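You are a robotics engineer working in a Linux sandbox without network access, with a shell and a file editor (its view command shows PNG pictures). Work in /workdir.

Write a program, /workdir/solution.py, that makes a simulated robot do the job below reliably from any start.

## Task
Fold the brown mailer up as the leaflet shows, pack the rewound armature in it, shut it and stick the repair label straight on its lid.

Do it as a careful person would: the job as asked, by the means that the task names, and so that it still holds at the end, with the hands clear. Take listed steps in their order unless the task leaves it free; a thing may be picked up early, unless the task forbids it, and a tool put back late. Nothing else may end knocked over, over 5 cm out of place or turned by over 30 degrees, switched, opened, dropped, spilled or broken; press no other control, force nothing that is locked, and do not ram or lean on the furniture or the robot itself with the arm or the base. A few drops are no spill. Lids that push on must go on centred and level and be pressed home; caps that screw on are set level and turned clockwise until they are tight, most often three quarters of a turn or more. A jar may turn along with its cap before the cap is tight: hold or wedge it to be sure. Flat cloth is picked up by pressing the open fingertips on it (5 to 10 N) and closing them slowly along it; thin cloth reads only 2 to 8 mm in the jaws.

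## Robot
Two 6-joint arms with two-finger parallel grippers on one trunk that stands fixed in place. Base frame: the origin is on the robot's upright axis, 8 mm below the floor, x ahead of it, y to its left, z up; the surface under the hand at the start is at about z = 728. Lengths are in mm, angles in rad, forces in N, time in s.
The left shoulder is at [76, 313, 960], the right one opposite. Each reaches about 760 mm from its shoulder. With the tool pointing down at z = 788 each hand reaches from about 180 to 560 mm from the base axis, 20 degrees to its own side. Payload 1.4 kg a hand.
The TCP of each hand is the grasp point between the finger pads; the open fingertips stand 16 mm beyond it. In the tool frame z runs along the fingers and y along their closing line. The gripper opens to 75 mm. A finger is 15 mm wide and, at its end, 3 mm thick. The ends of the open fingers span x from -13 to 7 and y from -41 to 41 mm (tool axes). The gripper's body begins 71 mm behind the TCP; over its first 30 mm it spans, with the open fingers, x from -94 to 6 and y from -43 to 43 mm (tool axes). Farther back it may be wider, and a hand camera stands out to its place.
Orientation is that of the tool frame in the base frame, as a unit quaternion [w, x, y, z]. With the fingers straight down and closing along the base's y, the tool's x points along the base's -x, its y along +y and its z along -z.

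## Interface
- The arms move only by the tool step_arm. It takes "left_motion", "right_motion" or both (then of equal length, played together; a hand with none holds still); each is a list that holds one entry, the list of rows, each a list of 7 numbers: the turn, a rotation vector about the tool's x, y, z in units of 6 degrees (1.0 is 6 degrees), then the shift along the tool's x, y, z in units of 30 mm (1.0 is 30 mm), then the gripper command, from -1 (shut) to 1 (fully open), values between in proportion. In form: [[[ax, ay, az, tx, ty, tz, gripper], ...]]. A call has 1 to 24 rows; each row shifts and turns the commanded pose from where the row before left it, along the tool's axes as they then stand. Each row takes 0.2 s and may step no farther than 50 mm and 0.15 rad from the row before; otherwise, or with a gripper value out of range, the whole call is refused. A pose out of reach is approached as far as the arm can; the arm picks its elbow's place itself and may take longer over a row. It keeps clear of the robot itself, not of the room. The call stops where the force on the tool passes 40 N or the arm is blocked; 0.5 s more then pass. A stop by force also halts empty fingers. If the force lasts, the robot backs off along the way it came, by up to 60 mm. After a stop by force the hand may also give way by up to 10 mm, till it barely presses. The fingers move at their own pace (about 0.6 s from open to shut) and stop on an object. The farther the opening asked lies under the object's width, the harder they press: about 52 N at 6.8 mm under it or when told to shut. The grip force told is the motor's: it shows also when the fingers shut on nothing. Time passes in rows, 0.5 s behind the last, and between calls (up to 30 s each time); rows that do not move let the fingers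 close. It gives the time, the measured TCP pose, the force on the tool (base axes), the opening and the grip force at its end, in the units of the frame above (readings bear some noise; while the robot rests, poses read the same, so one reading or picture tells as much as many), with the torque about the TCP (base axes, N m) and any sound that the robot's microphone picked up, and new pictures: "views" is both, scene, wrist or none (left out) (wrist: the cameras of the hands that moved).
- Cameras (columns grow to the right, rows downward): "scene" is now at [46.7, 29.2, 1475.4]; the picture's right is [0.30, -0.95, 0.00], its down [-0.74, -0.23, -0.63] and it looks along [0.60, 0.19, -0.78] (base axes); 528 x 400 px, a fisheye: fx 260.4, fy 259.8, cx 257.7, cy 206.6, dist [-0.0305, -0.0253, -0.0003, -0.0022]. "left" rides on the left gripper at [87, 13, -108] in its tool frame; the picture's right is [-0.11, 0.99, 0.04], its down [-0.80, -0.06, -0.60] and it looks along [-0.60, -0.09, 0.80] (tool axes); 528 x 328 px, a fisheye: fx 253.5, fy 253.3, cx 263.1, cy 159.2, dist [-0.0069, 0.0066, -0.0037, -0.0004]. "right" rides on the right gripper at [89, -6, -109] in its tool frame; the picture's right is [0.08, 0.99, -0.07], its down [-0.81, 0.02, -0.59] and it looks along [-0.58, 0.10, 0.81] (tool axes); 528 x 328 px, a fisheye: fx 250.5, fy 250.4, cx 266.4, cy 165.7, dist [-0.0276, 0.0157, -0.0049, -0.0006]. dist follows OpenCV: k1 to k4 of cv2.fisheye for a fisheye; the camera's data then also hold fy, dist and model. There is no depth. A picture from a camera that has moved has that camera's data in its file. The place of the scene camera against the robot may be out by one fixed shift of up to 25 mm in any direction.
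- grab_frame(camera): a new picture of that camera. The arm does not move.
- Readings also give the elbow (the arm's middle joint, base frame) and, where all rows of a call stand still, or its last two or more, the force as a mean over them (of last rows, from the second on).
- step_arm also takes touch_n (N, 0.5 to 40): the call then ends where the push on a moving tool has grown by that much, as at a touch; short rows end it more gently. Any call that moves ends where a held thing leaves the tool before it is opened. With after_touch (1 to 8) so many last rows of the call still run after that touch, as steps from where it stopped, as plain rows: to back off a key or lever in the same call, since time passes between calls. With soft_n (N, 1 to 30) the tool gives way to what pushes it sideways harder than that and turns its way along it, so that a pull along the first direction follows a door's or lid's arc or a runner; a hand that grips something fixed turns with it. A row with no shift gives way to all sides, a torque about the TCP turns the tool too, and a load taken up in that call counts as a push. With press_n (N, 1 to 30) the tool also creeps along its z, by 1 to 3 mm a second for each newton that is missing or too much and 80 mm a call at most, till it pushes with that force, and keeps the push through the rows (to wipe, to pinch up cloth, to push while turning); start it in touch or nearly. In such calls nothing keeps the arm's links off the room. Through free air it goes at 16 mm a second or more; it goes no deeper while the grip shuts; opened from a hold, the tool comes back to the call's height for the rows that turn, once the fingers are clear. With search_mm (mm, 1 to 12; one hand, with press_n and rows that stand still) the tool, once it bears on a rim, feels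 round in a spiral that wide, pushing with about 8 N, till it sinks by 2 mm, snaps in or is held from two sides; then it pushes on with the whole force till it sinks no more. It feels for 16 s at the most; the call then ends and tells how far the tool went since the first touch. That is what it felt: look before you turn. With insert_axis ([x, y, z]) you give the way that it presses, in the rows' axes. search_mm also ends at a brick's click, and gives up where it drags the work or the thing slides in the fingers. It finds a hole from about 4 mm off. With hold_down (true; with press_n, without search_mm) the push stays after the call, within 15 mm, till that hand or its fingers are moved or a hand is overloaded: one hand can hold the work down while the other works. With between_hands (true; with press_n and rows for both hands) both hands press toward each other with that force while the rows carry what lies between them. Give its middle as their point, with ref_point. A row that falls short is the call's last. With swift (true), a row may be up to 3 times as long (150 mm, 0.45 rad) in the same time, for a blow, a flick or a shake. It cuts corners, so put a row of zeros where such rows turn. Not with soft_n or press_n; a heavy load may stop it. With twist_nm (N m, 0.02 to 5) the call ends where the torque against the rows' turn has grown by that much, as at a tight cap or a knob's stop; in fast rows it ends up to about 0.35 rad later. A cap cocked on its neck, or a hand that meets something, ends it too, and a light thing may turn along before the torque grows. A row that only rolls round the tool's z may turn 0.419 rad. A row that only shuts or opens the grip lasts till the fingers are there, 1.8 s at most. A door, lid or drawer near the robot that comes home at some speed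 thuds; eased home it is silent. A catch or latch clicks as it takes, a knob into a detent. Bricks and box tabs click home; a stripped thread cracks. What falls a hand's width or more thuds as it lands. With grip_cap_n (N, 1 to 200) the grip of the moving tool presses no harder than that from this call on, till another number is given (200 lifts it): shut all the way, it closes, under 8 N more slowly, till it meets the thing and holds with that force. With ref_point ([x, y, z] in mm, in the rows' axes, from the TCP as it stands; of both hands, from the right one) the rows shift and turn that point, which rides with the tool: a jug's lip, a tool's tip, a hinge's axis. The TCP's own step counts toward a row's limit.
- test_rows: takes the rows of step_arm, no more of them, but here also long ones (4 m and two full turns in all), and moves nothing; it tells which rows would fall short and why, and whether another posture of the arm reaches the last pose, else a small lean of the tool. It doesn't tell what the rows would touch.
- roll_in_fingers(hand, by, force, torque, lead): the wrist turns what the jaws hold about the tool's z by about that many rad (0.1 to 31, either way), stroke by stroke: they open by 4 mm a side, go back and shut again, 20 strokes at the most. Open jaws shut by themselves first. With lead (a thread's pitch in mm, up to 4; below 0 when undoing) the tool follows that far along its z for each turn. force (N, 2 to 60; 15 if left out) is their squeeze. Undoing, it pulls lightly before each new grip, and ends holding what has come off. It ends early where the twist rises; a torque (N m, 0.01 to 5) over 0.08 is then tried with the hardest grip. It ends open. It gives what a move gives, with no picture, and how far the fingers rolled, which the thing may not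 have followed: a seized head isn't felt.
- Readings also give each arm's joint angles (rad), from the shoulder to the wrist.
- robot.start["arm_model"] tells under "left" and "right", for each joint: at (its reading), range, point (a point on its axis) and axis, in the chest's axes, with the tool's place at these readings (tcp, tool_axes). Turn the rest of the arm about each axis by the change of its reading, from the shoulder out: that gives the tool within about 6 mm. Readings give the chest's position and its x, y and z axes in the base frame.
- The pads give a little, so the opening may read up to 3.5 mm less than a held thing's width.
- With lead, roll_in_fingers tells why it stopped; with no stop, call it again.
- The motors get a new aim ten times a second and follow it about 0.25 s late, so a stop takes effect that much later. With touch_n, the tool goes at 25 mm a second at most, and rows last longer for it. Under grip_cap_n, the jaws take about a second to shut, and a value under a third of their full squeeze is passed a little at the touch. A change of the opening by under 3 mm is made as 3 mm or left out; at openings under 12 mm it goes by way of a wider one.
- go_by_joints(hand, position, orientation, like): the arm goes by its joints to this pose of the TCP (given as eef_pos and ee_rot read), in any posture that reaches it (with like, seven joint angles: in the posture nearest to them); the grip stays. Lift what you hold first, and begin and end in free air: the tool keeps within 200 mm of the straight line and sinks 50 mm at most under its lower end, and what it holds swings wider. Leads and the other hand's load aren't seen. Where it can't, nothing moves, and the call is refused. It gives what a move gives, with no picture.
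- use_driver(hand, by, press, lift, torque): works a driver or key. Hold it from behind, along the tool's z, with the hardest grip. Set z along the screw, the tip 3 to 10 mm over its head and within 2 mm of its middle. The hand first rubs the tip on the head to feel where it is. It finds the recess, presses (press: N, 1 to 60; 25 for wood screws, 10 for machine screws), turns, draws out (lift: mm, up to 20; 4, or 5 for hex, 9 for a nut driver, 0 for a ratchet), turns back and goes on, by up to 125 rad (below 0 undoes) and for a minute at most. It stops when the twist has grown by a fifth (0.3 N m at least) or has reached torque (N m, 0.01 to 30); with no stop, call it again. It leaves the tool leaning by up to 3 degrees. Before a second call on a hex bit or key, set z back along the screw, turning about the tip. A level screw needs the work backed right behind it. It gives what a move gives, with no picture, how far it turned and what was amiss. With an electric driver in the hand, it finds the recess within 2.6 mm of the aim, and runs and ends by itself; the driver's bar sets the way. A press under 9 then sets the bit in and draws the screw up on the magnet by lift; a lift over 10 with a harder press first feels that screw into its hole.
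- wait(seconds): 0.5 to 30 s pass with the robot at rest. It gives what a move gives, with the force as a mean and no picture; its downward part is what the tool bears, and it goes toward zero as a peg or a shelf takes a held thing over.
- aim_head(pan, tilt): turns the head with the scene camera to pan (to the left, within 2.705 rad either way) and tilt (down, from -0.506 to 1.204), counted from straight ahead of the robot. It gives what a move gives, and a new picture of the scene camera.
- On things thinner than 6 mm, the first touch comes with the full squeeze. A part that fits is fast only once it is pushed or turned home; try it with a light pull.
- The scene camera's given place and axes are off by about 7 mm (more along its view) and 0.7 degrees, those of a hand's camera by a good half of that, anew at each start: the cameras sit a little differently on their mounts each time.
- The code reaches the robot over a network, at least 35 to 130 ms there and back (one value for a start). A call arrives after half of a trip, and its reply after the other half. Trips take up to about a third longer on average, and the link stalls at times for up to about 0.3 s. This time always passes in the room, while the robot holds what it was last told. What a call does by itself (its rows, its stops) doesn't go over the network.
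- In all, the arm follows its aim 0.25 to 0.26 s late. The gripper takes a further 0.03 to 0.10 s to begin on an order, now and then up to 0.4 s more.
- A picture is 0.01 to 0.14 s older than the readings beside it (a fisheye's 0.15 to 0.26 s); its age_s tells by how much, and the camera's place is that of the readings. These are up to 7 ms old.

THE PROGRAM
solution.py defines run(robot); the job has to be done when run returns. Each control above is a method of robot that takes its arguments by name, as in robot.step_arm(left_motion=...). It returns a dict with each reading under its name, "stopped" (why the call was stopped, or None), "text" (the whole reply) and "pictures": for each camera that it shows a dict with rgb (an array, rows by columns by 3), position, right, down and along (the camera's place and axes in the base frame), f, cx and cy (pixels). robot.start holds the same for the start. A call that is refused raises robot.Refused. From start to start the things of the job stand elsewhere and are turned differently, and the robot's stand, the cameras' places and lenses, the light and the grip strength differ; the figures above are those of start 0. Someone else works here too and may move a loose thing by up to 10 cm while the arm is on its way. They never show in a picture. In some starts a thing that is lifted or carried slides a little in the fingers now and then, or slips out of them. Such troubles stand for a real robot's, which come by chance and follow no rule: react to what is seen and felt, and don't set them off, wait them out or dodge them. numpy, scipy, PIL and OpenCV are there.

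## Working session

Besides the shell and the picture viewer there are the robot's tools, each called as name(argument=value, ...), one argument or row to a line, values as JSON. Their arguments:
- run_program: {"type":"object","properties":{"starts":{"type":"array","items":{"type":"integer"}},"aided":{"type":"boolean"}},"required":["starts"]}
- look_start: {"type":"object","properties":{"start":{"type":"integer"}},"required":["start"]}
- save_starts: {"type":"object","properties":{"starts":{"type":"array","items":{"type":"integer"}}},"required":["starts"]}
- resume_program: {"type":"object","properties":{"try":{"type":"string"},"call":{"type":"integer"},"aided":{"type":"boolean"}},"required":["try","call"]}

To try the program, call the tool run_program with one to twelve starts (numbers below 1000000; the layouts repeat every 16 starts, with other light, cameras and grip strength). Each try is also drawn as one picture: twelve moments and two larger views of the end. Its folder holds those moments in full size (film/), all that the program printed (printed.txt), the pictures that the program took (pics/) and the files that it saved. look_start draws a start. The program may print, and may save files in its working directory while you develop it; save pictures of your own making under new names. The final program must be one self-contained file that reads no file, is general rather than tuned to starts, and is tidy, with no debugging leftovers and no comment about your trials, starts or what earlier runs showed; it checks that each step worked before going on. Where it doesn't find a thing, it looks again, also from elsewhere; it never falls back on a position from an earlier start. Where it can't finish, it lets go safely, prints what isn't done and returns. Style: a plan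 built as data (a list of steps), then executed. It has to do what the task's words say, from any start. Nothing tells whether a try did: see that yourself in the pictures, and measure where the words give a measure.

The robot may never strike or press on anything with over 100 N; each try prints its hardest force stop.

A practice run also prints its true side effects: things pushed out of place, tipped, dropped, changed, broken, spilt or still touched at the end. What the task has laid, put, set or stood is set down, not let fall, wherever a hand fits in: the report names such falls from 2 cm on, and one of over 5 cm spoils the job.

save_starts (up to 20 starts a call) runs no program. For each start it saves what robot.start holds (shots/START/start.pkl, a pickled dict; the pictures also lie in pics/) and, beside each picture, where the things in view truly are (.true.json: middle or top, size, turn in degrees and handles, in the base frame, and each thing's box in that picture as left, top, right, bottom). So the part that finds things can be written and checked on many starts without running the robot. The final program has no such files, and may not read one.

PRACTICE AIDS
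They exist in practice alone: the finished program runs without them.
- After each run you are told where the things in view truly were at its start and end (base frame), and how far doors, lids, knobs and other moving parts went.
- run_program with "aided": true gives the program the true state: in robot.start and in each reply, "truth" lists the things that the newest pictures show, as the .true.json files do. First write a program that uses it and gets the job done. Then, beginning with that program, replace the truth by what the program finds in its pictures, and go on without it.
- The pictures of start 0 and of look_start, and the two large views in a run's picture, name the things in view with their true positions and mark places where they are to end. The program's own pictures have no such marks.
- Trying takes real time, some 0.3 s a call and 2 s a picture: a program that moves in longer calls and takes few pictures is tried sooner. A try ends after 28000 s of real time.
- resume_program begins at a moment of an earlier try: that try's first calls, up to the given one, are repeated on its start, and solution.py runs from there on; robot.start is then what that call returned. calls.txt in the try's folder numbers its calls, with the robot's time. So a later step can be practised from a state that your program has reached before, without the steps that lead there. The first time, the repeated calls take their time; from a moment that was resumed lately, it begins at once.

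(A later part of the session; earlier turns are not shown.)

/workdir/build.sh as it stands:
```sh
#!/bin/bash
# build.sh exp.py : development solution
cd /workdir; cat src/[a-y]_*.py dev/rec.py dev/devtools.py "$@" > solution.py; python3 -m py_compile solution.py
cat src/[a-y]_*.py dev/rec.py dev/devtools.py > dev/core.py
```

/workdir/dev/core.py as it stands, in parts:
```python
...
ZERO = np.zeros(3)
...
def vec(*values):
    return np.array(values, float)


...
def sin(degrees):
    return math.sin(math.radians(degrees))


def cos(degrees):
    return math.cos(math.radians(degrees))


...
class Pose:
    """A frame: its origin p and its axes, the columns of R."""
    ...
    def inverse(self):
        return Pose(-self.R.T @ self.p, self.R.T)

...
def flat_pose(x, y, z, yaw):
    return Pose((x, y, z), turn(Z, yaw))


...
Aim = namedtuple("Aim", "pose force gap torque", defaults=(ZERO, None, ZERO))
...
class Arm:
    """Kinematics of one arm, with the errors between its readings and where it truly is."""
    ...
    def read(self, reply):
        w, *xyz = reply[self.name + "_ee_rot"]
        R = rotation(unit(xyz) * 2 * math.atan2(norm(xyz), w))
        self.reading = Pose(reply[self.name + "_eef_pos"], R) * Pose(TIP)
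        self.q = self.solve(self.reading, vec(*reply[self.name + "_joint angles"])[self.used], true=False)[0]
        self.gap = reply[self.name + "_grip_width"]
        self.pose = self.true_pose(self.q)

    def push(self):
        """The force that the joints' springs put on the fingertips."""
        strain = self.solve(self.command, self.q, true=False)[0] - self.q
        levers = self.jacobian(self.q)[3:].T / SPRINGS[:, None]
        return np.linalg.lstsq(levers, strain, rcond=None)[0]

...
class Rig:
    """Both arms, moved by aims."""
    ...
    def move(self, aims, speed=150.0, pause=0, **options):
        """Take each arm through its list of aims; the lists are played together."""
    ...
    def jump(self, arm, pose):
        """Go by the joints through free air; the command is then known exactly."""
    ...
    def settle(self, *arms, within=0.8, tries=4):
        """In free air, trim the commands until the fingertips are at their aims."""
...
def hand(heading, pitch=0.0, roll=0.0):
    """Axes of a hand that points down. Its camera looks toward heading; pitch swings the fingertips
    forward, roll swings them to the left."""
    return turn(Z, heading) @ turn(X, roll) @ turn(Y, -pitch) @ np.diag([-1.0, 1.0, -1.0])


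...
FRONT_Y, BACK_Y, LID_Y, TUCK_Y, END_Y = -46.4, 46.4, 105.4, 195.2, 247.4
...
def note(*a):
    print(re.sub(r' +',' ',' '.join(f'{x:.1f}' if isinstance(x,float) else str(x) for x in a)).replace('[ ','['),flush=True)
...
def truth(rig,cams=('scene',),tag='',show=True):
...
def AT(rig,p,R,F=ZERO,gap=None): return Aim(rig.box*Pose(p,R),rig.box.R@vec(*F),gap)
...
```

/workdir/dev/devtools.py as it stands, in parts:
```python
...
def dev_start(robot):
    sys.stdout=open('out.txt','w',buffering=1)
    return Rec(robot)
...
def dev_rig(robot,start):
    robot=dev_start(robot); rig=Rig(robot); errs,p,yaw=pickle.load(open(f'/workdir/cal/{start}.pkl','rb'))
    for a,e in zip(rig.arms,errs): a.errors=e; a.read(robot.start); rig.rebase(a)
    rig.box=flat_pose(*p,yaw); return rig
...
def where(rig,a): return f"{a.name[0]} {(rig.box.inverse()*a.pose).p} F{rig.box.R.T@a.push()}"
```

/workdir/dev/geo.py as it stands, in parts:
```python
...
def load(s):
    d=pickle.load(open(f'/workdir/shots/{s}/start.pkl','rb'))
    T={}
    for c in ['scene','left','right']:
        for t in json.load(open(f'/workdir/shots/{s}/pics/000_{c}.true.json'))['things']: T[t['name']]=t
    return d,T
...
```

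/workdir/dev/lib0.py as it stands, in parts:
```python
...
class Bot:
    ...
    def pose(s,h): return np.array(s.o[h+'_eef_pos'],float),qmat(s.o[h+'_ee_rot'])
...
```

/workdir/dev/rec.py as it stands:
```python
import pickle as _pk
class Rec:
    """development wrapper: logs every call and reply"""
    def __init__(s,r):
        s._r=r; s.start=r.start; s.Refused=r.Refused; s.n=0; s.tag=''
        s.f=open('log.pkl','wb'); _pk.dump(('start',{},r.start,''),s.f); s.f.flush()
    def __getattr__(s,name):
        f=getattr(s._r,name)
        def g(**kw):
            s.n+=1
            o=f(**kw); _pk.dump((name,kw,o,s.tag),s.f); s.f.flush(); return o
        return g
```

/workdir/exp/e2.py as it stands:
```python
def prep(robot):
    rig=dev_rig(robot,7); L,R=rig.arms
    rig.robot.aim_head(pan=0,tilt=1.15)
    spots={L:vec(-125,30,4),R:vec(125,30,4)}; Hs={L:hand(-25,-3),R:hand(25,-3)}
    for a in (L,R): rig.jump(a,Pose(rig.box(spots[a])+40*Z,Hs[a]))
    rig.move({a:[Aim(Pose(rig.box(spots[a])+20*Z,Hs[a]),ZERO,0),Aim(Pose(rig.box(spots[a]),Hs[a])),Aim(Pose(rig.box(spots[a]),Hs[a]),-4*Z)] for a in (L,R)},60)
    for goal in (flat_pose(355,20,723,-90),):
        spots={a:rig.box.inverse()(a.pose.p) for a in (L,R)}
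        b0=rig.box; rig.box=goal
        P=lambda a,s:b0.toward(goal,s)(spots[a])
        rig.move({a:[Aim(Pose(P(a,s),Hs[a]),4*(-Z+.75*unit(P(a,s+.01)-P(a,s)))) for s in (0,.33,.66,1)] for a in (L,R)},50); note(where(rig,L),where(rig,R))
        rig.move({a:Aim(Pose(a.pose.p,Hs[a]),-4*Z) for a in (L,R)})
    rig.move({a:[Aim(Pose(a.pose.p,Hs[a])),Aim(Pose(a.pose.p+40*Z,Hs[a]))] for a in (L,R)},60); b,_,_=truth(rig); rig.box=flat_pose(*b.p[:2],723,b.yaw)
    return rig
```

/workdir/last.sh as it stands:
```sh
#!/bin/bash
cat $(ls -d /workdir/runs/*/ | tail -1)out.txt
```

run_program(
  starts=[7],
  aided=true,
)

```text
start 7: the program ran to its end; ended at 32 s after 27 calls; force stops 0; side effects: post box is still touched; picture: runs/015_start7/film.png
truly, at the start (base frame, mm): brown mailer middle [335.0, 4.0, 724.0], turned -75.0 degrees; rewound armature middle [213.0, 337.0, 741.0], turned 52.0 degrees; brown mailer inside top [339.0, 5.0, 726.0], turned -75.0 degrees; repair label middle [413.0, -435.0, 798.0], turned -54.0 degrees; brown mailer left back ear middle [378.0, 134.0, 724.0], turned to 0.0 degrees (shut 90.0, open 0.0); brown mailer left outer wall middle [302.0, 128.0, 724.0], turned to -0.0 degrees (shut 90.0, open 0.0); brown mailer left wall top middle [294.0, 160.0, 724.0], turned to -0.0 degrees (shut 90.0, open 0.0); brown mailer left lid wing middle [453.0, 147.0, 724.0], turned to 0.0 degrees (shut 90.0, open 0.0); brown mailer left inner wall middle [286.0, 191.0, 724.0], turned to -0.0 degrees (shut 90.0, open 0.0); brown mailer back wall middle [408.0, 24.0, 724.0], turned to -0.0 degrees (shut 90.0, open 0.0); brown mailer right inner wall middle [383.0, -182.0, 724.0], turned to -0.0 degrees (shut 90.0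, open 0.0); brown mailer left front ear middle [234.0, 97.0, 724.0], turned to -0.0 degrees (shut 90.0, open 0.0); brown mailer right wall top middle [375.0, -151.0, 724.0], turned to -0.0 degrees (shut 90.0, open 0.0); brown mailer lid middle [480.0, 42.0, 724.0], turned to -0.0 degrees (shut 90.0, open 0.0); brown mailer right outer wall middle [367.0, -119.0, 724.0], turned to -0.0 degrees (shut 90.0, open 0.0); brown mailer right front ear middle [292.0, -126.0, 724.0], turned to -0.0 degrees (shut 90.0, open 0.0)
truly, at the end (base frame, mm): brown mailer middle [345.0, 22.0, 724.0], turned -88.0 degrees; rewound armature middle [213.0, 337.0, 741.0], turned 52.0 degrees; brown mailer inside top [349.0, 22.0, 726.0], turned -88.0 degrees; repair label middle [413.0, -435.0, 798.0], turned -54.0 degrees; brown mailer front wall middle [270.0, 19.0, 726.0], turned to 2.3 degrees (shut 90.0, open 0.0); brown mailer left inner wall middle [338.0, 215.0, 725.0], turned to -0.0 degrees (shut 90.0, open 0.0); brown mailer right front ear middle [275.0, -96.0, 726.0], turned to 0.0 degrees (shut 90.0, open 0.0); brown mailer left wall top middle [339.0, 183.0, 725.0], turned to 0.0 degrees (shut 90.0, open 0.0); brown mailer right outer wall middle [350.0, -106.0, 725.0], turned to 0.0 degrees (shut 90.0, open 0.0); brown mailer left outer wall middle [341.0, 150.0, 725.0], turned to 0.1 degrees (shut 90.0, open 0.0); brown mailer left front ear middle [267.0, 134.0, 726.0], turned to 0.0 degrees (shut 90.0, open 0.0); brown mailer back wall middle [421.0, 25.0, 725.0], turned to 0.0 degrees (shut 90.0, open 0.0); brown mailer right wall top middle [351.0, -139.0, 725.0], turned to 0.0 degrees (shut 90.0, open 0.0); brown mailer right back ear middle [424.0, -90.0, 725.0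], turned to 0.0 degrees (shut 90.0, open 0.0); brown mailer left back ear middle [415.0, 140.0, 725.0], turned to 0.0 degrees (shut 90.0, open 0.0); brown mailer right inner wall middle [352.0, -171.0, 725.0], turned to -0.0 degrees (shut 90.0, open 0.0)
truly, parts that move: brown mailer left back ear turns from 90 (shut) to 0 (open) degrees: 0 at the start, 0 to 0 on the way, 0 at the end; brown mailer left outer wall turns from 90 (shut) to 0 (open) degrees: -0 at the start, -0 to 0.1 on the way, 0.1 at the end; brown mailer left wall top turns from 90 (shut) to 0 (open) degrees: -0 at the start, -0 to -0 on the way, 0 at the end; brown mailer left lid wing turns from 90 (shut) to 0 (open) degrees: 0 at the start, 0 to 0 on the way, 0 at the end; brown mailer left inner wall turns from 90 (shut) to 0 (open) degrees: -0 at the start, -0 to -0 on the way, -0 at the end; brown mailer back wall turns from 90 (shut) to 0 (open) degrees: -0 at the start, -0 to -0 on the way, 0 at the end; brown mailer right inner wall turns from 90 (shut) to 0 (open) degrees: -0 at the start, -0 to -0 on the way, -0 at the end; brown mailer left front ear turns from 90 (shut) to 0 (open) degrees: -0 at the start, -0 to -0 on the way, 0 at the end
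```

```bash
cd /workdir && ./last.sh
```

```text
l [-126.4 39.4 1.7] F[-0.5 1.9 -4.1] r [120.8 26.8 1.8] F[-1.1 -1.8 -4.1]
#8 ([349.0, 21.0, 725.0], -88.0, 0) 
A[40.9 -35.1 10.9] B[40.9 -110. 7.1] F[-0.6 -0.3 1.8]
A[37.7 -37.9 1.5] B[38.1 -112.7 -0.7] F[0. -2.5 -21.4]
A[37.2 -41.7 1.5] B[37.8 -108.1 -0.6] F[-0. -2.5 -21.4] 66.5
#18 ([347.0, 21.0, 724.0], -88.0, 0) 
5 A[38.3 -39.8 1.1] B[38.5 -106.1 6. ] F[-0.6 -3.9 -21.6] 66.5
#21 ([347.0, 21.0, 724.0], -88.0, 0) F=6
12 A[37.6 -39.5 1.2] B[37.9 -104.4 13.8] F[-0.6 -3.8 -21.9] 66.1
#24 ([347.0, 21.0, 724.0], -88.0, 0) F=14
20 A[34.4 -43.3 1.5] B[35.2 -78.1 12.5] F[-0.7 -3.9 -20.4] 36.5
#27 ([345.0, 22.0, 724.0], -88.0, 0) F=2
```

```bash
cd /workdir && cat > exp/e5.py <<'E'
def run(robot):
    rig=prep(robot); L,R=rig.arms; at=lambda *a,**k:AT(rig,*a,**k)
    x=40; H=hand(180,0,-2)
    def A(p,H,F,gap,half,sh=1):   # finger A (toward +y) at p
        mid=vec(*p)+H@vec(0,half,0); a=at(mid,H,F,gap)
        return a._replace(torque=sh*np.cross(rig.box(vec(*p))-a.pose.p,a.force))
    def tips(): return f"A{rig.box.inverse()(R.pose((0,-R.gap/2,0)))} B{rig.box.inverse()(R.pose((0,R.gap/2,0)))} F{rig.box.R.T@R.push()}"
    rig.move({R:at((x,-70,40),H,gap=75),L:at((-200,-40,60),hand(0,25),gap=75)})
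    for k in range(3):
        rig.move({R:at((x,-70,10),H)},60); rig.settle(R)
        rig.move({R:[at((x,-70,1),H),A((x,-32.5,2.5),H,(0,0,-22),75,37.5,.7)]},60); note(tips())
        rig.move({R:R.aim._replace(gap=0)},400,pause=3,grip_cap_n=11); note(tips(),R.gap)
        pA=rig.box.inverse()(R.pose((0,-R.gap/2,0)))
        rig.move({R:[A(pA,hand(180,0,r),(0,0,-22),0,R.gap/2) for r in (5,13,21,29)]},200); note(tips(),R.gap); truth(rig,('right','left'))
        rig.move({R:R.aim._replace(force=ZERO,torque=ZERO)}); 
        rig.move({R:at((x,-70,25),hand(180,0,15),gap=75)},400); b,ang,_=truth(rig,('right','left')); rig.box=flat_pose(*b.p[:2],723,b.yaw)
E
./build.sh exp/e2.py exp/e5.py
```

```text
(no output)
```

run_program(
  starts=[7],
  aided=true,
)

```text
start 7: the program crashed; ended at 28 s after 17 calls; force stops 1, the hardest at 40 N; side effects: the hand isn't clear of post box; picture: runs/016_start7/film.png
truly, at the start (base frame, mm): brown mailer middle [335.0, 4.0, 724.0], turned -75.0 degrees; rewound armature middle [213.0, 337.0, 741.0], turned 52.0 degrees; brown mailer inside top [339.0, 5.0, 726.0], turned -75.0 degrees; repair label middle [413.0, -435.0, 798.0], turned -54.0 degrees; brown mailer left back ear middle [378.0, 134.0, 724.0], turned to 0.0 degrees (shut 90.0, open 0.0); brown mailer left outer wall middle [302.0, 128.0, 724.0], turned to -0.0 degrees (shut 90.0, open 0.0); brown mailer left wall top middle [294.0, 160.0, 724.0], turned to -0.0 degrees (shut 90.0, open 0.0); brown mailer left lid wing middle [453.0, 147.0, 724.0], turned to 0.0 degrees (shut 90.0, open 0.0); brown mailer left inner wall middle [286.0, 191.0, 724.0], turned to -0.0 degrees (shut 90.0, open 0.0); brown mailer back wall middle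 [408.0, 24.0, 724.0], turned to -0.0 degrees (shut 90.0, open 0.0); brown mailer right inner wall middle [383.0, -182.0, 724.0], turned to -0.0 degrees (shut 90.0, open 0.0); brown mailer left front ear middle [234.0, 97.0, 724.0], turned to -0.0 degrees (shut 90.0, open 0.0); brown mailer right wall top middle [375.0, -151.0, 724.0], turned to -0.0 degrees (shut 90.0, open 0.0); brown mailer lid middle [480.0, 42.0, 724.0], turned to -0.0 degrees (shut 90.0, open 0.0); brown mailer right outer wall middle [367.0, -119.0, 724.0], turned to -0.0 degrees (shut 90.0, open 0.0); brown mailer right front ear middle [292.0, -126.0, 724.0], turned to -0.0 degrees (shut 90.0, open 0.0)
truly, at the end (base frame, mm): brown mailer middle [350.0, 20.0, 725.0], turned -87.0 degrees; rewound armature middle [213.0, 337.0, 741.0], turned 52.0 degrees; brown mailer inside top [354.0, 20.0, 726.0], turned -87.0 degrees; repair label middle [413.0, -435.0, 798.0], turned -54.0 degrees; brown mailer front wall middle [275.0, 16.0, 730.0], turned to 11.6 degrees (shut 90.0, open 0.0); brown mailer right front ear middle [282.0, -98.0, 730.0], turned to 0.0 degrees (shut 90.0, open 0.0); brown mailer left inner wall middle [341.0, 213.0, 725.0], turned to -0.0 degrees (shut 90.0, open 0.0); brown mailer left wall top middle [342.0, 181.0, 725.0], turned to 0.0 degrees (shut 90.0, open 0.0); brown mailer right outer wall middle [357.0, -108.0, 725.0], turned to 0.1 degrees (shut 90.0, open 0.0); brown mailer left outer wall middle [344.0, 148.0, 725.0], turned to 0.3 degrees (shut 90.0, open 0.0); brown mailer left front ear middle [271.0, 131.0, 730.0], turned to 0.0 degrees (shut 90.0, open 0.0); brown mailer right wall top middle [358.0, -141.0, 725.0], turned to 0.0 degrees (shut 90.0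, open 0.0); brown mailer back wall middle [426.0, 24.0, 725.0], turned to -0.0 degrees (shut 90.0, open 0.0); brown mailer right back ear middle [430.0, -91.0, 725.0], turned to 0.0 degrees (shut 90.0, open 0.0); brown mailer left back ear middle [419.0, 139.0, 725.0], turned to 0.0 degrees (shut 90.0, open 0.0); brown mailer right inner wall middle [360.0, -173.0, 725.0], turned to -0.0 degrees (shut 90.0, open 0.0)
truly, parts that move: brown mailer left back ear turns from 90 (shut) to 0 (open) degrees: 0 at the start, 0 to 0 on the way, 0 at the end; brown mailer left outer wall turns from 90 (shut) to 0 (open) degrees: -0 at the start, -0 to 0.3 on the way, 0.3 at the end; brown mailer left wall top turns from 90 (shut) to 0 (open) degrees: -0 at the start, -0 to -0 on the way, 0 at the end; brown mailer left lid wing turns from 90 (shut) to 0 (open) degrees: 0 at the start, 0 to 0 on the way, 0 at the end; brown mailer left inner wall turns from 90 (shut) to 0 (open) degrees: -0 at the start, -0 to -0 on the way, -0 at the end; brown mailer back wall turns from 90 (shut) to 0 (open) degrees: -0 at the start, -0 to -0 on the way, -0 at the end; brown mailer right inner wall turns from 90 (shut) to 0 (open) degrees: -0 at the start, -0 to -0 on the way, -0 at the end; brown mailer left front ear turns from 90 (shut) to 0 (open) degrees: -0 at the start, -0 to -0 on the way, 0 at the end
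Traceback (most recent call last):
  File "solution.py", line 591, in run
    rig.move({R:[A(pA,hand(180,0,r),(0,0,-22),0,R.gap/2) for r in (5,13,21,29)]},200); note(tips(),R.gap); truth(rig,('right','left'))
    ~~~~~~~~^^^^^^^^^^^^^^^^^^^^^^^^^^^^^^^^^^^^^^^^^^^^^^^^^^^^^^^^^^^^^^^^^^^^^^^^^
  File "solution.py", line 271, in move
    raise Trouble("an arm was stopped on its way")
<run_path>.Trouble: an arm was stopped on its way
```

```bash
cd /workdir && ./last.sh
```

```text
l [-125.8 39.3 1.6] F[-0.5 1.8 -4. ] r [120.9 26.3 2. ] F[-1.1 -1.9 -4.1]
#8 ([350.0, 20.0, 725.0], -87.0, 0) 
A[40.3 -34.1 1.3] B[40. -109. -0.6] F[-0.2 -2.3 -20.9]
A[40.2 -35.3 1.4] B[40. -106.3 -0.8] F[-0.2 -2.5 -20.7] 71.1
STOPPED stopped in row 4 (right hand): the force on the tool passed its limit at 40 N (the readings are from after the stop); the commanded pose is now the measured one []
```

```bash
cd /workdir && cut -c1-150 runs/016_start7/calls.txt | tail -12; cat >> dev/devtools.py <<'E'
import os
def mark(rig,name):
    st=[{k:v for k,v in a.__dict__.items()} for a in rig.arms]
    def enc(v):
        if isinstance(v,Pose): return ('P',v.p,v.R)
        if isinstance(v,Aim): return ('A',[enc(u) for u in v])
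        return ('V',v)
    extra={k:enc(v) for k,v in rig.__dict__.items() if k not in('robot','left','right','arms')}
    pickle.dump(([{k:enc(v) for k,v in s.items()} for s in st],extra,rig.robot.n),open(f'/workdir/cal/{name}.pkl','wb'))
    note('MARK',name,rig.robot.n)
def resume(robot,name):
    robot=dev_start(robot); st,extra,n=pickle.load(open(f'/workdir/cal/{name}.pkl','rb'))
    def dec(v): return Pose(v[1],v[2]) if v[0]=='P' else Aim(*[dec(u) for u in v[1]]) if v[0]=='A' else v[1]
    rig=Rig.__new__(Rig); rig.robot=robot; robot.n=n; rig.arms=[]
    for s in st:
        a=Arm.__new__(Arm); a.__dict__.update({k:dec(v) for k,v in s.items()}); rig.arms.append(a)
    rig.left,rig.right=rig.arms; rig.__dict__.update({k:dec(v) for k,v in extra.items()}); return rig
E
cat > exp/e5.py <<'E'
def run(robot):
    rig=prep(robot); L,R=rig.arms; at=lambda *a,**k:AT(rig,*a,**k); mark(rig,'flat')
    x=40; H=hand(180,0,-2)
    def A(p,H,F,gap,half,sh=1):   # finger A (toward +y) at p
        mid=vec(*p)+H@vec(0,half,0); a=at(mid,H,F,gap)
        return a._replace(torque=sh*np.cross(rig.box(vec(*p))-a.pose.p,a.force))
    def tips(): return f"A{rig.box.inverse()(R.pose((0,-R.gap/2,0)))} B{rig.box.inverse()(R.pose((0,R.gap/2,0)))} F{rig.box.R.T@R.push()}"
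    def upd(tag=''):
        b,ang,_=truth(rig,('right','left','scene'),tag); rig.box=flat_pose(*b.p[:2],723,b.yaw); return ang
    rig.move({R:at((x,-70,40),H,gap=75),L:at((-200,-40,60),hand(0,25),gap=75)})
    for k in range(3):
        rig.move({R:at((x,-70,10),H)},60); rig.settle(R)
        rig.move({R:[at((x,-70,1),H),A((x,-32.5,2.5),H,(0,0,-17),75,37.5,.7)]},60); note(tips())
        rig.move({R:R.aim._replace(gap=0)},400,pause=3,grip_cap_n=9); note(tips(),R.gap)
        pA=rig.box.inverse()(R.pose((0,-R.gap/2,0)))
        rig.move({R:[A(pA,hand(180,0,r),(0,0,-16),0,R.gap/2) for r in (5,12,19,26)]},200); note(tips(),R.gap); truth(rig,('right','left'))
        rig.move({R:R.aim._replace(force=ZERO,torque=ZERO,gap=75)},400,grip_cap_n=200); 
        rig.move({R:at((x,-72,45),hand(180,0,15),gap=75)},400)
        if upd().get('F',0)>6: break
    mark(rig,'ajar')
    HL=hand(0,30); hold=(-60,0,4); HR=hand(100,35)
    rig.move({R:at((50,-120,40),HR,gap=0)})
    rig.move({L:[at((-60,0,30),HL),at(hold,HL),at(hold,HL,(0,0,-15))],R:at((50,-118,4),HR)},80); note(where(rig,L),where(rig,R))
    def arc(a,r=45,off=4,t=0):
        u=vec(0,-cos(a),sin(a)); n=vec(0,sin(a),cos(a))
        return at(vec(50,FRONT_Y,1.5)+r*u-off*n,HR,t*n)
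    rig.move({R:at((50,-98,4),HR)},40); note(where(rig,R)); upd()
    last=12
    for a in (30,45,60,45,30,60,90,75,60,45,90,120,105,90,75,60):
        rig.move({R:[arc(b) for b in np.linspace(last,a,4)[1:]]},60); last=a
        note(a,where(rig,R),'n',vec(0,sin(a),cos(a))@rig.box.R.T@R.push()); truth(rig,('right','left'))
E
./build.sh exp/e2.py exp/e5.py
```

```text
6 9.1 s step_arm
7 10.9 s step_arm
8 10.9 s grab_frame
9 13.6 s step_arm
10 14.8 s step_arm
11 15.5 s step_arm
12 16.3 s step_arm
13 17.1 s step_arm
14 17.9 s step_arm
15 20.2 s step_arm
16 26.4 s step_arm
17 28.3 s step_arm
```

run_program(
  starts=[7],
  aided=true,
)

```text
start 7: the program crashed; ended at 68 s after 53 calls; force stops 0; side effects: none; picture: runs/017_start7/film.png
truly, at the start (base frame, mm): brown mailer middle [335.0, 4.0, 724.0], turned -75.0 degrees; rewound armature middle [213.0, 337.0, 741.0], turned 52.0 degrees; brown mailer inside top [339.0, 5.0, 726.0], turned -75.0 degrees; repair label middle [413.0, -435.0, 798.0], turned -54.0 degrees; brown mailer left back ear middle [378.0, 134.0, 724.0], turned to 0.0 degrees (shut 90.0, open 0.0); brown mailer left outer wall middle [302.0, 128.0, 724.0], turned to -0.0 degrees (shut 90.0, open 0.0); brown mailer left wall top middle [294.0, 160.0, 724.0], turned to -0.0 degrees (shut 90.0, open 0.0); brown mailer left lid wing middle [453.0, 147.0, 724.0], turned to 0.0 degrees (shut 90.0, open 0.0); brown mailer left inner wall middle [286.0, 191.0, 724.0], turned to -0.0 degrees (shut 90.0, open 0.0); brown mailer back wall middle [408.0, 24.0, 724.0], turned to -0.0 degrees (shut 90.0, open 0.0); brown mailer right inner wall middle [383.0, -182.0, 724.0], turned to -0.0 degrees (shut 90.0, open 0.0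); brown mailer left front ear middle [234.0, 97.0, 724.0], turned to -0.0 degrees (shut 90.0, open 0.0); brown mailer right wall top middle [375.0, -151.0, 724.0], turned to -0.0 degrees (shut 90.0, open 0.0); brown mailer lid middle [480.0, 42.0, 724.0], turned to -0.0 degrees (shut 90.0, open 0.0); brown mailer right outer wall middle [367.0, -119.0, 724.0], turned to -0.0 degrees (shut 90.0, open 0.0); brown mailer right front ear middle [292.0, -126.0, 724.0], turned to -0.0 degrees (shut 90.0, open 0.0)
truly, at the end (base frame, mm): brown mailer middle [343.0, 21.0, 725.0], turned -88.0 degrees; rewound armature middle [213.0, 337.0, 741.0], turned 52.0 degrees; brown mailer inside top [347.0, 22.0, 726.0], turned -88.0 degrees; brown mailer front wall middle [267.0, 19.0, 727.0], turned to 4.5 degrees (shut 90.0, open 0.0); brown mailer left inner wall middle [336.0, 214.0, 725.0], turned to -0.0 degrees (shut 90.0, open 0.0); brown mailer right front ear middle [273.0, -96.0, 727.0], turned to 0.0 degrees (shut 90.0, open 0.0); brown mailer left wall top middle [337.0, 182.0, 725.0], turned to 0.0 degrees (shut 90.0, open 0.0); brown mailer left outer wall middle [338.0, 149.0, 725.0], turned to 0.0 degrees (shut 90.0, open 0.0); brown mailer left front ear middle [264.0, 134.0, 727.0], turned to 0.0 degrees (shut 90.0, open 0.0); brown mailer right outer wall middle [348.0, -106.0, 725.0], turned to 0.0 degrees (shut 90.0, open 0.0); brown mailer right wall top middle [349.0, -139.0, 725.0], turned to 0.0 degrees (shut 90.0, open 0.0); brown mailer left back ear middle [413.0, 139.0, 725.0], turned to 0.0 degrees (shut 90.0, open 0.0); brown mailer right inner wall middle [350.0, -171.0, 725.0], turned to -0.0 degrees (shut 90.0, open 0.0); brown mailer back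 wall middle [419.0, 24.0, 725.0], turned to -0.0 degrees (shut 90.0, open 0.0); brown mailer right back ear middle [421.0, -91.0, 725.0], turned to 0.0 degrees (shut 90.0, open 0.0); brown mailer left lid wing middle [489.0, 135.0, 725.0], turned to 0.0 degrees (shut 90.0, open 0.0)
truly, parts that move: brown mailer left back ear turns from 90 (shut) to 0 (open) degrees: 0 at the start, 0 to 0 on the way, 0 at the end; brown mailer left outer wall turns from 90 (shut) to 0 (open) degrees: -0 at the start, -0 to -0 on the way, 0 at the end; brown mailer left wall top turns from 90 (shut) to 0 (open) degrees: -0 at the start, -0 to -0 on the way, 0 at the end; brown mailer left lid wing turns from 90 (shut) to 0 (open) degrees: 0 at the start, 0 to 0 on the way, 0 at the end; brown mailer left inner wall turns from 90 (shut) to 0 (open) degrees: -0 at the start, -0 to -0 on the way, -0 at the end; brown mailer back wall turns from 90 (shut) to 0 (open) degrees: -0 at the start, -0 to -0 on the way, -0 at the end; brown mailer right inner wall turns from 90 (shut) to 0 (open) degrees: -0 at the start, -0 to -0 on the way, -0 at the end; brown mailer left front ear turns from 90 (shut) to 0 (open) degrees: -0 at the start, -0 to -0 on the way, 0 at the end
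Traceback (most recent call last):
  File "solution.py", line 616, in run
    rig.move({R:at((50,-120,40),HR,gap=0)})
    ~~~~~~~~^^^^^^^^^^^^^^^^^^^^^^^^^^^^^^^
  File "solution.py", line 271, in move
    raise Trouble("an arm was stopped on its way")
<run_path>.Trouble: an arm was stopped on its way
```

```bash
cd /workdir && ./last.sh
```

```text
l [-125.4 38.7 1.8] F[-0.6 2. -4.1] r [122.1 26.2 1.5] F[-1.2 -1.7 -3.9]
#8 ([349.0, 20.0, 725.0], -87.0, 0) 
MARK flat 8
A[40.2 -34.6 1.2] B[40.2 -109.4 -0.9] F[0. -1.8 -17.3]
A[40.1 -35.8 1.4] B[40.1 -106.5 -0.9] F[0. -1.9 -17.2] 70.7
A[37.6 -37.1 1.6] B[38.5 -75.4 18.3] F[-0.4 -3.2 -14.2] 41.8
#17 ([346.0, 21.0, 724.0], -88.0, 0) 
#22 ([347.0, 21.0, 725.0], -88.0, 0) 
A[40. -34.3 1.2] B[40. -109.2 -1. ] F[0.1 -1.6 -16.9]
A[39.8 -36.1 1.3] B[39.8 -106.8 -0.9] F[0.1 -1.7 -16.9] 70.7
A[37.8 -35.5 1.7] B[38.8 -86.7 24.9] F[-0.6 -3.1 -15.5] 56.2
#32 ([345.0, 21.0, 724.0], -88.0, 0) 
#37 ([345.0, 21.0, 725.0], -88.0, 0) 
A[38.7 -34.2 1.3] B[38.8 -109.1 -1. ] F[0.1 -1.7 -17.3]
A[38.7 -36.2 1.5] B[39. -105.7 -0.7] F[0.1 -1.7 -17.3] 69.5
A[35.2 -37.6 1.8] B[36.1 -82. 21.5] F[-0.5 -3.1 -14.9] 48.6
#47 ([343.0, 22.0, 724.0], -88.0, 0) F=4
#52 ([343.0, 21.0, 725.0], -88.0, 0) F=4
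MARK ajar 52
STOPPED None ["right hand out of reach, approached as far as the arm can: row 9 (row 9: the arm would meet the robot's body; short by 5.0 mm and 0.122 rad)"]
```

```bash
cd /workdir && cat >> dev/devtools.py <<'E'
def upd(rig,tag='',cams=('right','left','scene')):
    b,ang,_=truth(rig,cams,tag)
    if b: rig.box=flat_pose(*b.p[:2],rig.box.p[2],b.yaw)
    return ang
E
cat > exp/e6.py <<'E'
def run(robot):
    rig=dev_rig(robot,7); L,R=rig.arms; at=lambda *a,**k:AT(rig,*a,**k); upd(rig); note(where(rig,R))
    HL=hand(0,30); x=55; hold=(-50,0,4); HR=hand(180,22,-3)
    def pad(p,H,F=ZERO): return at(vec(*p)-H@vec(0,37.5,0),H,F,75)
    def padpos(): return rig.box.inverse()(R.pose((0,37.5,0)))
    rig.move({R:Aim(Pose(R.pose.p+30*Z,R.pose.R),ZERO,75)},grip_cap_n=200)
    rig.jump(R,pad((x,-114,50),HR).pose); rig.jump(L,at((-50,0,40),HL).pose)
    rig.move({L:[at(hold,HL),at(hold,HL,(0,0,-18))],R:pad((x,-114,4),HR)},60); note(where(rig,L))
    rig.move({R:[pad((x,-105,4),HR),pad((x,-105,4),HR,(0,5,0))]},60); note(padpos(),where(rig,R)); upd(rig)
    def edge(a,f,t):
        u=vec(0,-cos(a),sin(a)); n=vec(0,sin(a),cos(a))
        return pad(vec(x,FRONT_Y,1.5)+59.5*u-9*Z,HR,-f*u+t*n)
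    for a in (25,40,55,70,90):
        rig.move({R:edge(a,3*(a<50),3)},60); note(a,padpos(),where(rig,R)); upd(rig)
    def arc(a,r=47,t=0,off=1.5):
        u=vec(0,-cos(a),sin(a)); n=vec(0,sin(a),cos(a))
        return pad(vec(x,FRONT_Y,1.5)+r*u-off*n,HR,t*n)
    for a in (75,60,45):
        rig.move({R:edge(a,0,0)},60); note('back',a,padpos(),where(rig,R)); upd(rig)
    rig.move({R:edge(70,0,0)},60)
    for top in (120,150):
        rig.move({R:[arc(a,t=3) for a in np.linspace(90,top,4)]},50); note(top,padpos(),where(rig,R)); upd(rig)
        for a in (top-15,top-30,top-45,top-60):
            rig.move({R:arc(a) if a>=90 else edge(a,0,0)},50); note('back',a,padpos(),where(rig,R)); upd(rig)
    for i in range(2): rig.robot.wait(seconds=15); upd(rig)
    mark(rig,'front')
E
./build.sh exp/e6.py
```

```text
(no output)
```

resume_program(
  try="016_start7",
  call=17,
  aided=true,
)

```text
start 7: the program ran to its end; ended at 93 s after 92 calls; force stops 1, the hardest at 40 N; side effects: post box is still touched; picture: runs/018_start7/film.png
truly, at the start (base frame, mm): brown mailer middle [335.0, 4.0, 724.0], turned -75.0 degrees; rewound armature middle [213.0, 337.0, 741.0], turned 52.0 degrees; brown mailer inside top [339.0, 5.0, 726.0], turned -75.0 degrees; repair label middle [413.0, -435.0, 798.0], turned -54.0 degrees; brown mailer left back ear middle [378.0, 134.0, 724.0], turned to 0.0 degrees (shut 90.0, open 0.0); brown mailer left outer wall middle [302.0, 128.0, 724.0], turned to -0.0 degrees (shut 90.0, open 0.0); brown mailer left wall top middle [294.0, 160.0, 724.0], turned to -0.0 degrees (shut 90.0, open 0.0); brown mailer left lid wing middle [453.0, 147.0, 724.0], turned to 0.0 degrees (shut 90.0, open 0.0); brown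 mailer left inner wall middle [286.0, 191.0, 724.0], turned to -0.0 degrees (shut 90.0, open 0.0); brown mailer back wall middle [408.0, 24.0, 724.0], turned to -0.0 degrees (shut 90.0, open 0.0); brown mailer right inner wall middle [383.0, -182.0, 724.0], turned to -0.0 degrees (shut 90.0, open 0.0); brown mailer left front ear middle [234.0, 97.0, 724.0], turned to -0.0 degrees (shut 90.0, open 0.0); brown mailer right wall top middle [375.0, -151.0, 724.0], turned to -0.0 degrees (shut 90.0, open 0.0); brown mailer lid middle [480.0, 42.0, 724.0], turned to -0.0 degrees (shut 90.0, open 0.0); brown mailer right outer wall middle [367.0, -119.0, 724.0], turned to -0.0 degrees (shut 90.0, open 0.0); brown mailer right front ear middle [292.0, -126.0, 724.0], turned to -0.0 degrees (shut 90.0, open 0.0)
truly, at the end (base frame, mm): brown mailer middle [353.0, 20.0, 724.0], turned -86.0 degrees; rewound armature middle [213.0, 337.0, 741.0], turned 52.0 degrees; brown mailer inside top [357.0, 20.0, 726.0], turned -86.0 degrees; brown mailer left outer wall middle [344.0, 148.0, 725.0], turned to 0.3 degrees (shut 90.0, open 0.0); brown mailer left front ear middle [271.0, 129.0, 731.0], turned to 0.0 degrees (shut 90.0, open 0.0); brown mailer right outer wall middle [363.0, -108.0, 725.0], turned to 0.0 degrees (shut 90.0, open 0.0); brown mailer front wall middle [278.0, 14.0, 731.0], turned to 13.1 degrees (shut 90.0, open 0.0); brown mailer left back ear middle [419.0, 140.0, 725.0], turned to 0.0 degrees (shut 90.0, open 0.0); brown mailer right front ear middle [288.0, -100.0, 731.0], turned to 0.0 degrees (shut 90.0, open 0.0); brown mailer back wall middle [429.0, 26.0, 724.0], turned to -0.0 degrees (shut 90.0, open 0.0); brown mailer left wall top middle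 [341.0, 180.0, 725.0], turned to 0.0 degrees (shut 90.0, open 0.0); brown mailer right wall top middle [365.0, -140.0, 725.0], turned to 0.0 degrees (shut 90.0, open 0.0); brown mailer right back ear middle [436.0, -89.0, 725.0], turned to 0.0 degrees (shut 90.0, open 0.0); brown mailer left inner wall middle [339.0, 212.0, 725.0], turned to -0.0 degrees (shut 90.0, open 0.0); brown mailer right inner wall middle [367.0, -172.0, 725.0], turned to -0.0 degrees (shut 90.0, open 0.0); brown mailer left lid wing middle [495.0, 139.0, 725.0], turned to 0.0 degrees (shut 90.0, open 0.0)
truly, parts that move: brown mailer left back ear turns from 90 (shut) to 0 (open) degrees: 0 at the start, 0 to 0 on the way, 0 at the end; brown mailer left outer wall turns from 90 (shut) to 0 (open) degrees: -0 at the start, -0 to 0.3 on the way, 0.3 at the end; brown mailer left wall top turns from 90 (shut) to 0 (open) degrees: -0 at the start, -0 to -0 on the way, 0 at the end; brown mailer left lid wing turns from 90 (shut) to 0 (open) degrees: 0 at the start, 0 to 0 on the way, 0 at the end; brown mailer left inner wall turns from 90 (shut) to 0 (open) degrees: -0 at the start, -0 to -0 on the way, -0 at the end; brown mailer back wall turns from 90 (shut) to 0 (open) degrees: -0 at the start, -0 to -0 on the way, -0 at the end; brown mailer right inner wall turns from 90 (shut) to 0 (open) degrees: -0 at the start, -0 to -0 on the way, -0 at the end; brown mailer left front ear turns from 90 (shut) to 0 (open) degrees: -0 at the start, -0 to -0 on the way, 0 at the end
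```

```bash
cd /workdir && ./last.sh
```

```text
#3 ([350.0, 20.0, 725.0], -87.0, 0) F=11
r [44.3 -69. 24. ] F[0. 0. 0.]
l [-54.2 -2.2 2.6] F[1.4 0.1 -20.3]
[51.4 -99.8 5. ] r [51.5 -62.3 7.5] F[-0.1 4.4 -0.7]
#11 ([351.0, 20.0, 724.0], -87.0, 0) F=11
25 [51.4 -97.3 17.8] r [51.4 -59.8 20.1] F[0.6 3.4 4. ]
#15 ([351.0, 20.0, 724.0], -87.0, 0) F=24
40 [52.7 -90.3 28.5] r [52.5 -52.9 30.7] F[1.1 3.5 4.6]
#19 ([352.0, 20.0, 724.0], -86.0, 0) F=34
55 [49.7 -68. 44.5] r [49.9 -30.6 47.5] F[0.8 1.6 2.5]
#23 ([353.0, 20.0, 724.0], -86.0, 0) F=13
70 [45.6 -43. 55.9] r [45.8 -5.8 60.9] F[0.4 0.3 -0.5]
#27 ([353.0, 20.0, 724.0], -86.0, 0) F=13
90 [48.8 -23.1 57.1] r [49. 14.1 62.1] F[0.4 0.1 -0.3]
#31 ([353.0, 20.0, 724.0], -86.0, 0) F=13
back 75 [56.8 -60.5 50. ] r [57. -23.1 52.2] F[-0.2 -0.1 0.4]
#35 ([353.0, 20.0, 724.0], -86.0, 0) F=13
back 60 [55.5 -76. 42.9] r [55.6 -38.6 44.8] F[-0.1 0.2 1. ]
#39 ([353.0, 20.0, 724.0], -86.0, 0) F=13
back 45 [55.5 -88.8 34.4] r [55.4 -51.3 36.3] F[0.1 0.3 0.5]
#43 ([353.0, 20.0, 724.0], -86.0, 0) F=13
120 [53.8 -6.2 43. ] r [53.9 31. 47.4] F[0. -0.2 -0.2]
#48 ([353.0, 20.0, 724.0], -86.0, 0) F=13
back 105 [55.2 -32.9 46.1] r [55.4 4.5 48.3] F[0. -0.3 1.2]
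#52 ([353.0, 20.0, 724.0], -86.0, 0) F=13
back 90 [55.1 -47.3 47.3] r [55.1 -9.9 49.2] F[0.2 0.2 1. ]
#56 ([353.0, 20.0, 724.0], -86.0, 0) F=13
back 75 [54.8 -62.1 49.3] r [54.8 -24.6 51.2] F[0.2 0.2 0.8]
#60 ([353.0, 20.0, 724.0], -86.0, 0) F=13
back 60 [55.1 -76. 43.1] r [55.1 -38.6 44.8] F[0.3 0.4 1. ]
#64 ([353.0, 20.0, 724.0], -86.0, 0) F=13
150 [56.8 1.7 22. ] r [56.7 39.1 25.1] F[-0.2 0. -0.6]
#68 ([353.0, 20.0, 724.0], -86.0, 0) F=13
back 135 [56.3 -14.7 34.5] r [56.4 22.8 36.3] F[-0. -0.2 1.2]
#72 ([353.0, 20.0, 724.0], -86.0, 0) F=13
back 120 [56.5 -23.5 41.7] r [56.5 13.9 43.6] F[0.1 0. 1. ]
#76 ([353.0, 20.0, 724.0], -86.0, 0) F=13
back 105 [56.5 -36.1 46. ] r [56.5 1.4 48. ] F[0.2 -0. 1.1]
#80 ([353.0, 20.0, 724.0], -86.0, 0) F=13
back 90 [56.3 -48.7 47.9] r [56.2 -11.3 49.8] F[0.2 0.2 0.7]
#84 ([353.0, 20.0, 724.0], -86.0, 0) F=13
#88 ([353.0, 20.0, 724.0], -86.0, 0) F=13
#92 ([353.0, 20.0, 724.0], -86.0, 0) F=13
MARK front 92
```

```bash
cd /workdir && python3 - <<'E'
s=open('exp/e6.py').read()
s=s.replace("pad((x,-114,4),HR)},60)","pad((x,-114,2),HR)},60)").replace("[pad((x,-105,4),HR),pad((x,-105,4),HR,(0,5,0))]}","[pad((x,-105,2),HR),pad((x,-102,2),HR,(0,7,0))],L:[L.aim,at(hold,HL,(0,-4,-20))._replace(torque=-500*Z)]}")
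s=s.replace("59.5*u-9*Z","57*u-12*Z")
s=s.replace('''    for a in (25,40,55,70,90):
        rig.move({R:edge(a,3*(a<50),3)},60); note(a,padpos(),where(rig,R)); upd(rig)
''','''    for a,f in ((25,6),(35,5),(45,4),(55,2),(70,1),(90,0)):
        rig.move({R:edge(a,f,3)},60); note(a,padpos(),where(rig,R))
        if upd(rig).get('F',0)<a-25: return
    mark(rig,'f90')
''')
open('exp/e6.py','w').write(s)
E
./build.sh exp/e6.py
```

```text
(no output)
```

resume_program(
  try="016_start7",
  call=17,
  aided=true,
)

```text
start 7: the program ran to its end; ended at 94 s after 96 calls; force stops 1, the hardest at 40 N; side effects: post box is still touched; post box front is still touched; picture: runs/019_start7/film.png
truly, at the start (base frame, mm): brown mailer middle [335.0, 4.0, 724.0], turned -75.0 degrees; rewound armature middle [213.0, 337.0, 741.0], turned 52.0 degrees; brown mailer inside top [339.0, 5.0, 726.0], turned -75.0 degrees; repair label middle [413.0, -435.0, 798.0], turned -54.0 degrees; brown mailer left back ear middle [378.0, 134.0, 724.0], turned to 0.0 degrees (shut 90.0, open 0.0); brown mailer left outer wall middle [302.0, 128.0, 724.0], turned to -0.0 degrees (shut 90.0, open 0.0); brown mailer left wall top middle [294.0, 160.0, 724.0], turned to -0.0 degrees (shut 90.0, open 0.0); brown mailer left lid wing middle [453.0, 147.0, 724.0], turned to 0.0 degrees (shut 90.0, open 0.0); brown mailer left inner wall middle [286.0, 191.0, 724.0], turned to -0.0 degrees (shut 90.0, open 0.0); brown mailer back wall middle [408.0, 24.0, 724.0], turned to -0.0 degrees (shut 90.0, open 0.0); brown mailer right inner wall middle [383.0, -182.0, 724.0], turned to -0.0 degrees (shut 90.0, open 0.0); brown mailer left front ear middle [234.0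, 97.0, 724.0], turned to -0.0 degrees (shut 90.0, open 0.0); brown mailer right wall top middle [375.0, -151.0, 724.0], turned to -0.0 degrees (shut 90.0, open 0.0); brown mailer lid middle [480.0, 42.0, 724.0], turned to -0.0 degrees (shut 90.0, open 0.0); brown mailer right outer wall middle [367.0, -119.0, 724.0], turned to -0.0 degrees (shut 90.0, open 0.0); brown mailer right front ear middle [292.0, -126.0, 724.0], turned to -0.0 degrees (shut 90.0, open 0.0)
truly, at the end (base frame, mm): brown mailer middle [352.0, 20.0, 724.0], turned -87.0 degrees; rewound armature middle [213.0, 337.0, 741.0], turned 52.0 degrees; brown mailer inside top [356.0, 20.0, 726.0], turned -87.0 degrees; brown mailer right front ear middle [304.0, -98.0, 751.0], turned to 0.0 degrees (shut 90.0, open 0.0); brown mailer left outer wall middle [344.0, 148.0, 725.0], turned to 0.3 degrees (shut 90.0, open 0.0); brown mailer front wall middle [296.0, 17.0, 752.0], turned to 72.3 degrees (shut 90.0, open 0.0); brown mailer left front ear middle [290.0, 131.0, 751.0], turned to 0.0 degrees (shut 90.0, open 0.0); brown mailer right outer wall middle [359.0, -108.0, 725.0], turned to 0.0 degrees (shut 90.0, open 0.0); brown mailer left back ear middle [419.0, 139.0, 725.0], turned to 0.0 degrees (shut 90.0, open 0.0); brown mailer back wall middle [428.0, 25.0, 724.0], turned to 0.0 degrees (shut 90.0, open 0.0); brown mailer left wall top middle [342.0, 181.0, 725.0], turned to 0.0 degrees (shut 90.0, open 0.0); brown mailer right wall top middle [361.0, -141.0, 725.0], turned to 0.0 degrees (shut 90.0, open 0.0); brown mailer right back ear middle [433.0, -90.0, 725.0], turned to 0.0 degrees (shut 90.0, open 0.0); brown mailer left inner wall middle [340.0, 212.0, 725.0], turned to -0.0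 degrees (shut 90.0, open 0.0); brown mailer right inner wall middle [363.0, -173.0, 725.0], turned to -0.0 degrees (shut 90.0, open 0.0); brown mailer left lid wing middle [495.0, 137.0, 725.0], turned to 0.0 degrees (shut 90.0, open 0.0)
truly, parts that move: brown mailer left back ear turns from 90 (shut) to 0 (open) degrees: 0 at the start, 0 to 0 on the way, 0 at the end; brown mailer left outer wall turns from 90 (shut) to 0 (open) degrees: -0 at the start, -0 to 0.3 on the way, 0.3 at the end; brown mailer left wall top turns from 90 (shut) to 0 (open) degrees: -0 at the start, -0 to -0 on the way, 0 at the end; brown mailer left lid wing turns from 90 (shut) to 0 (open) degrees: 0 at the start, 0 to 0 on the way, 0 at the end; brown mailer left inner wall turns from 90 (shut) to 0 (open) degrees: -0 at the start, -0 to -0 on the way, -0 at the end; brown mailer back wall turns from 90 (shut) to 0 (open) degrees: -0 at the start, -0 to -0 on the way, 0 at the end; brown mailer right inner wall turns from 90 (shut) to 0 (open) degrees: -0 at the start, -0 to -0 on the way, -0 at the end; brown mailer left front ear turns from 90 (shut) to 0 (open) degrees: -0 at the start, -0 to -0 on the way, 0 at the end
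```

```bash
cd /workdir && ./last.sh
```

```text
#3 ([350.0, 20.0, 725.0], -87.0, 0) F=11
r [44.3 -69. 24. ] F[0. 0. 0.]
l [-54.2 -2.3 2.2] F[1.1 -0.1 -19.8]
[51.6 -98.8 3.8] r [51.6 -61.3 6.2] F[-0. 6.7 -1.4]
#11 ([351.0, 20.0, 724.0], -87.0, 0) F=12
25 [51.5 -96.3 15.1] r [51.4 -58.8 17.2] F[0.9 6.5 1.9]
#15 ([351.0, 20.0, 724.0], -87.0, 0) F=23
35 [51.6 -93.4 21.9] r [51.5 -56. 23.8] F[1.1 5.6 2.5]
#19 ([351.0, 20.0, 724.0], -87.0, 0) F=30
45 [52.5 -89.8 27.5] r [52.1 -52.3 29.1] F[1.3 5. 3.3]
#23 ([351.0, 20.0, 724.0], -87.0, 0) F=38
55 [52.6 -83.9 34.7] r [52.3 -46.5 36.1] F[1.2 3.8 3.3]
#27 ([351.0, 20.0, 724.0], -87.0, 0) F=47
70 [53.1 -74.1 42.4] r [52.7 -36.6 43.3] F[0.4 4. -0.2]
#31 ([351.0, 20.0, 724.0], -87.0, 0) F=59
90 [53.1 -60.1 48.2] r [52.7 -22.6 48.4] F[0.3 4.8 -1.9]
#35 ([351.0, 20.0, 724.0], -87.0, 0) F=74
MARK f90 35
back 75 [55.4 -78.4 41.8] r [55.1 -40.9 41.4] F[1.1 2.4 1.4]
#39 ([351.0, 20.0, 724.0], -87.0, 0) F=56
back 60 [55.4 -85.2 36.9] r [55.1 -47.7 37.2] F[0.8 1.9 1.2]
#43 ([351.0, 20.0, 724.0], -87.0, 0) F=47
back 45 [55.4 -92.5 29. ] r [55.2 -55. 30. ] F[0.7 1.2 0.9]
#47 ([351.0, 20.0, 724.0], -87.0, 0) F=37
120 [55.5 -59.7 49.5] r [55.3 -22.4 46.5] F[0.2 7.2 -6.8]
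#52 ([351.0, 20.0, 724.0], -87.0, 0) F=74
back 105 [55.9 -65.2 48.1] r [55.5 -27.8 45.8] F[0.9 4.5 -1.4]
#56 ([351.0, 20.0, 724.0], -87.0, 0) F=69
back 90 [55.5 -67.9 47.9] r [55.2 -30.4 46.9] F[0.6 3.2 -0.5]
#60 ([351.0, 20.0, 724.0], -87.0, 0) F=67
back 75 [55.9 -76.2 43.4] r [55.8 -38.7 43.1] F[0.7 2.4 0.2]
#64 ([351.0, 20.0, 724.0], -87.0, 0) F=58
back 60 [56. -83.2 38.4] r [56. -45.7 39.1] F[0.5 1.5 0.2]
#68 ([351.0, 20.0, 724.0], -87.0, 0) F=50
150 [57. -61.5 32.1] r [56.5 -24.4 26.3] F[1. 8.3 -7.6]
#72 ([351.0, 20.0, 724.0], -87.0, 0) F=74
back 135 [58. -61.2 32.2] r [57.4 -23.9 27.9] F[1.6 5.8 1. ]
#76 ([352.0, 20.0, 724.0], -87.0, 0) F=74
back 120 [60.9 -61.5 36.2] r [60.3 -24.1 33.3] F[1.5 4.5 2.6]
#80 ([352.0, 20.0, 724.0], -87.0, 0) F=74
back 105 [61.8 -61.5 39.4] r [61.6 -24. 38.1] F[0.5 2.9 3.1]
#84 ([352.0, 20.0, 724.0], -87.0, 0) F=74
back 90 [61.6 -63.6 43.5] r [61.6 -26.1 43. ] F[0.1 2.2 1.7]
#88 ([352.0, 20.0, 724.0], -87.0, 0) F=72
#92 ([352.0, 20.0, 724.0], -87.0, 0) F=72
#96 ([352.0, 20.0, 724.0], -87.0, 0) F=72
MARK front 96
```

```bash
cd /workdir && python3 - <<'E'
s=open('exp/e6.py').read()
s=s.replace("hold=(-50,0,4)","hold=(-50,62,4)").replace("(-50,0,40)","(-50,62,40)")
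i=s.index("    mark(rig,'f90')")
s=s[:i]+'''    def arc(a,r=47,t=0,off=1.5):
        u=vec(0,-cos(a),sin(a)); n=vec(0,sin(a),cos(a))
        return pad(vec(x,FRONT_Y,1.5)+r*u-off*n,HR,t*n)
    def free(top):
        rig.move({R:[arc(a,50,0,5) for a in np.linspace(top,90,4)]+[pad((x,-112,25),HR)]},80); upd(rig,'free'); rig.robot.wait(seconds=10); upd(rig,'later')
    free(90)
    for top in (115,140,165):
        rig.move({R:[edge(50,2,2),edge(70,1,3)]+[arc(a,t=4) for a in np.linspace(90,top,4)]},50); note(top,padpos(),where(rig,R)); upd(rig)
        free(top)
    rig.move({R:[edge(50,2,2),edge(70,1,3)]+[arc(a,t=4) for a in np.linspace(90,top,4)]},50); rig.robot.wait(seconds=15); upd(rig); free(top)
    mark(rig,'front')
'''
s=s.replace("; note(a,padpos(),where(rig,R))\n        if","\n        if")
open('exp/e6.py','w').write(s)
E
./build.sh exp/e6.py
```

```text
(no output)
```

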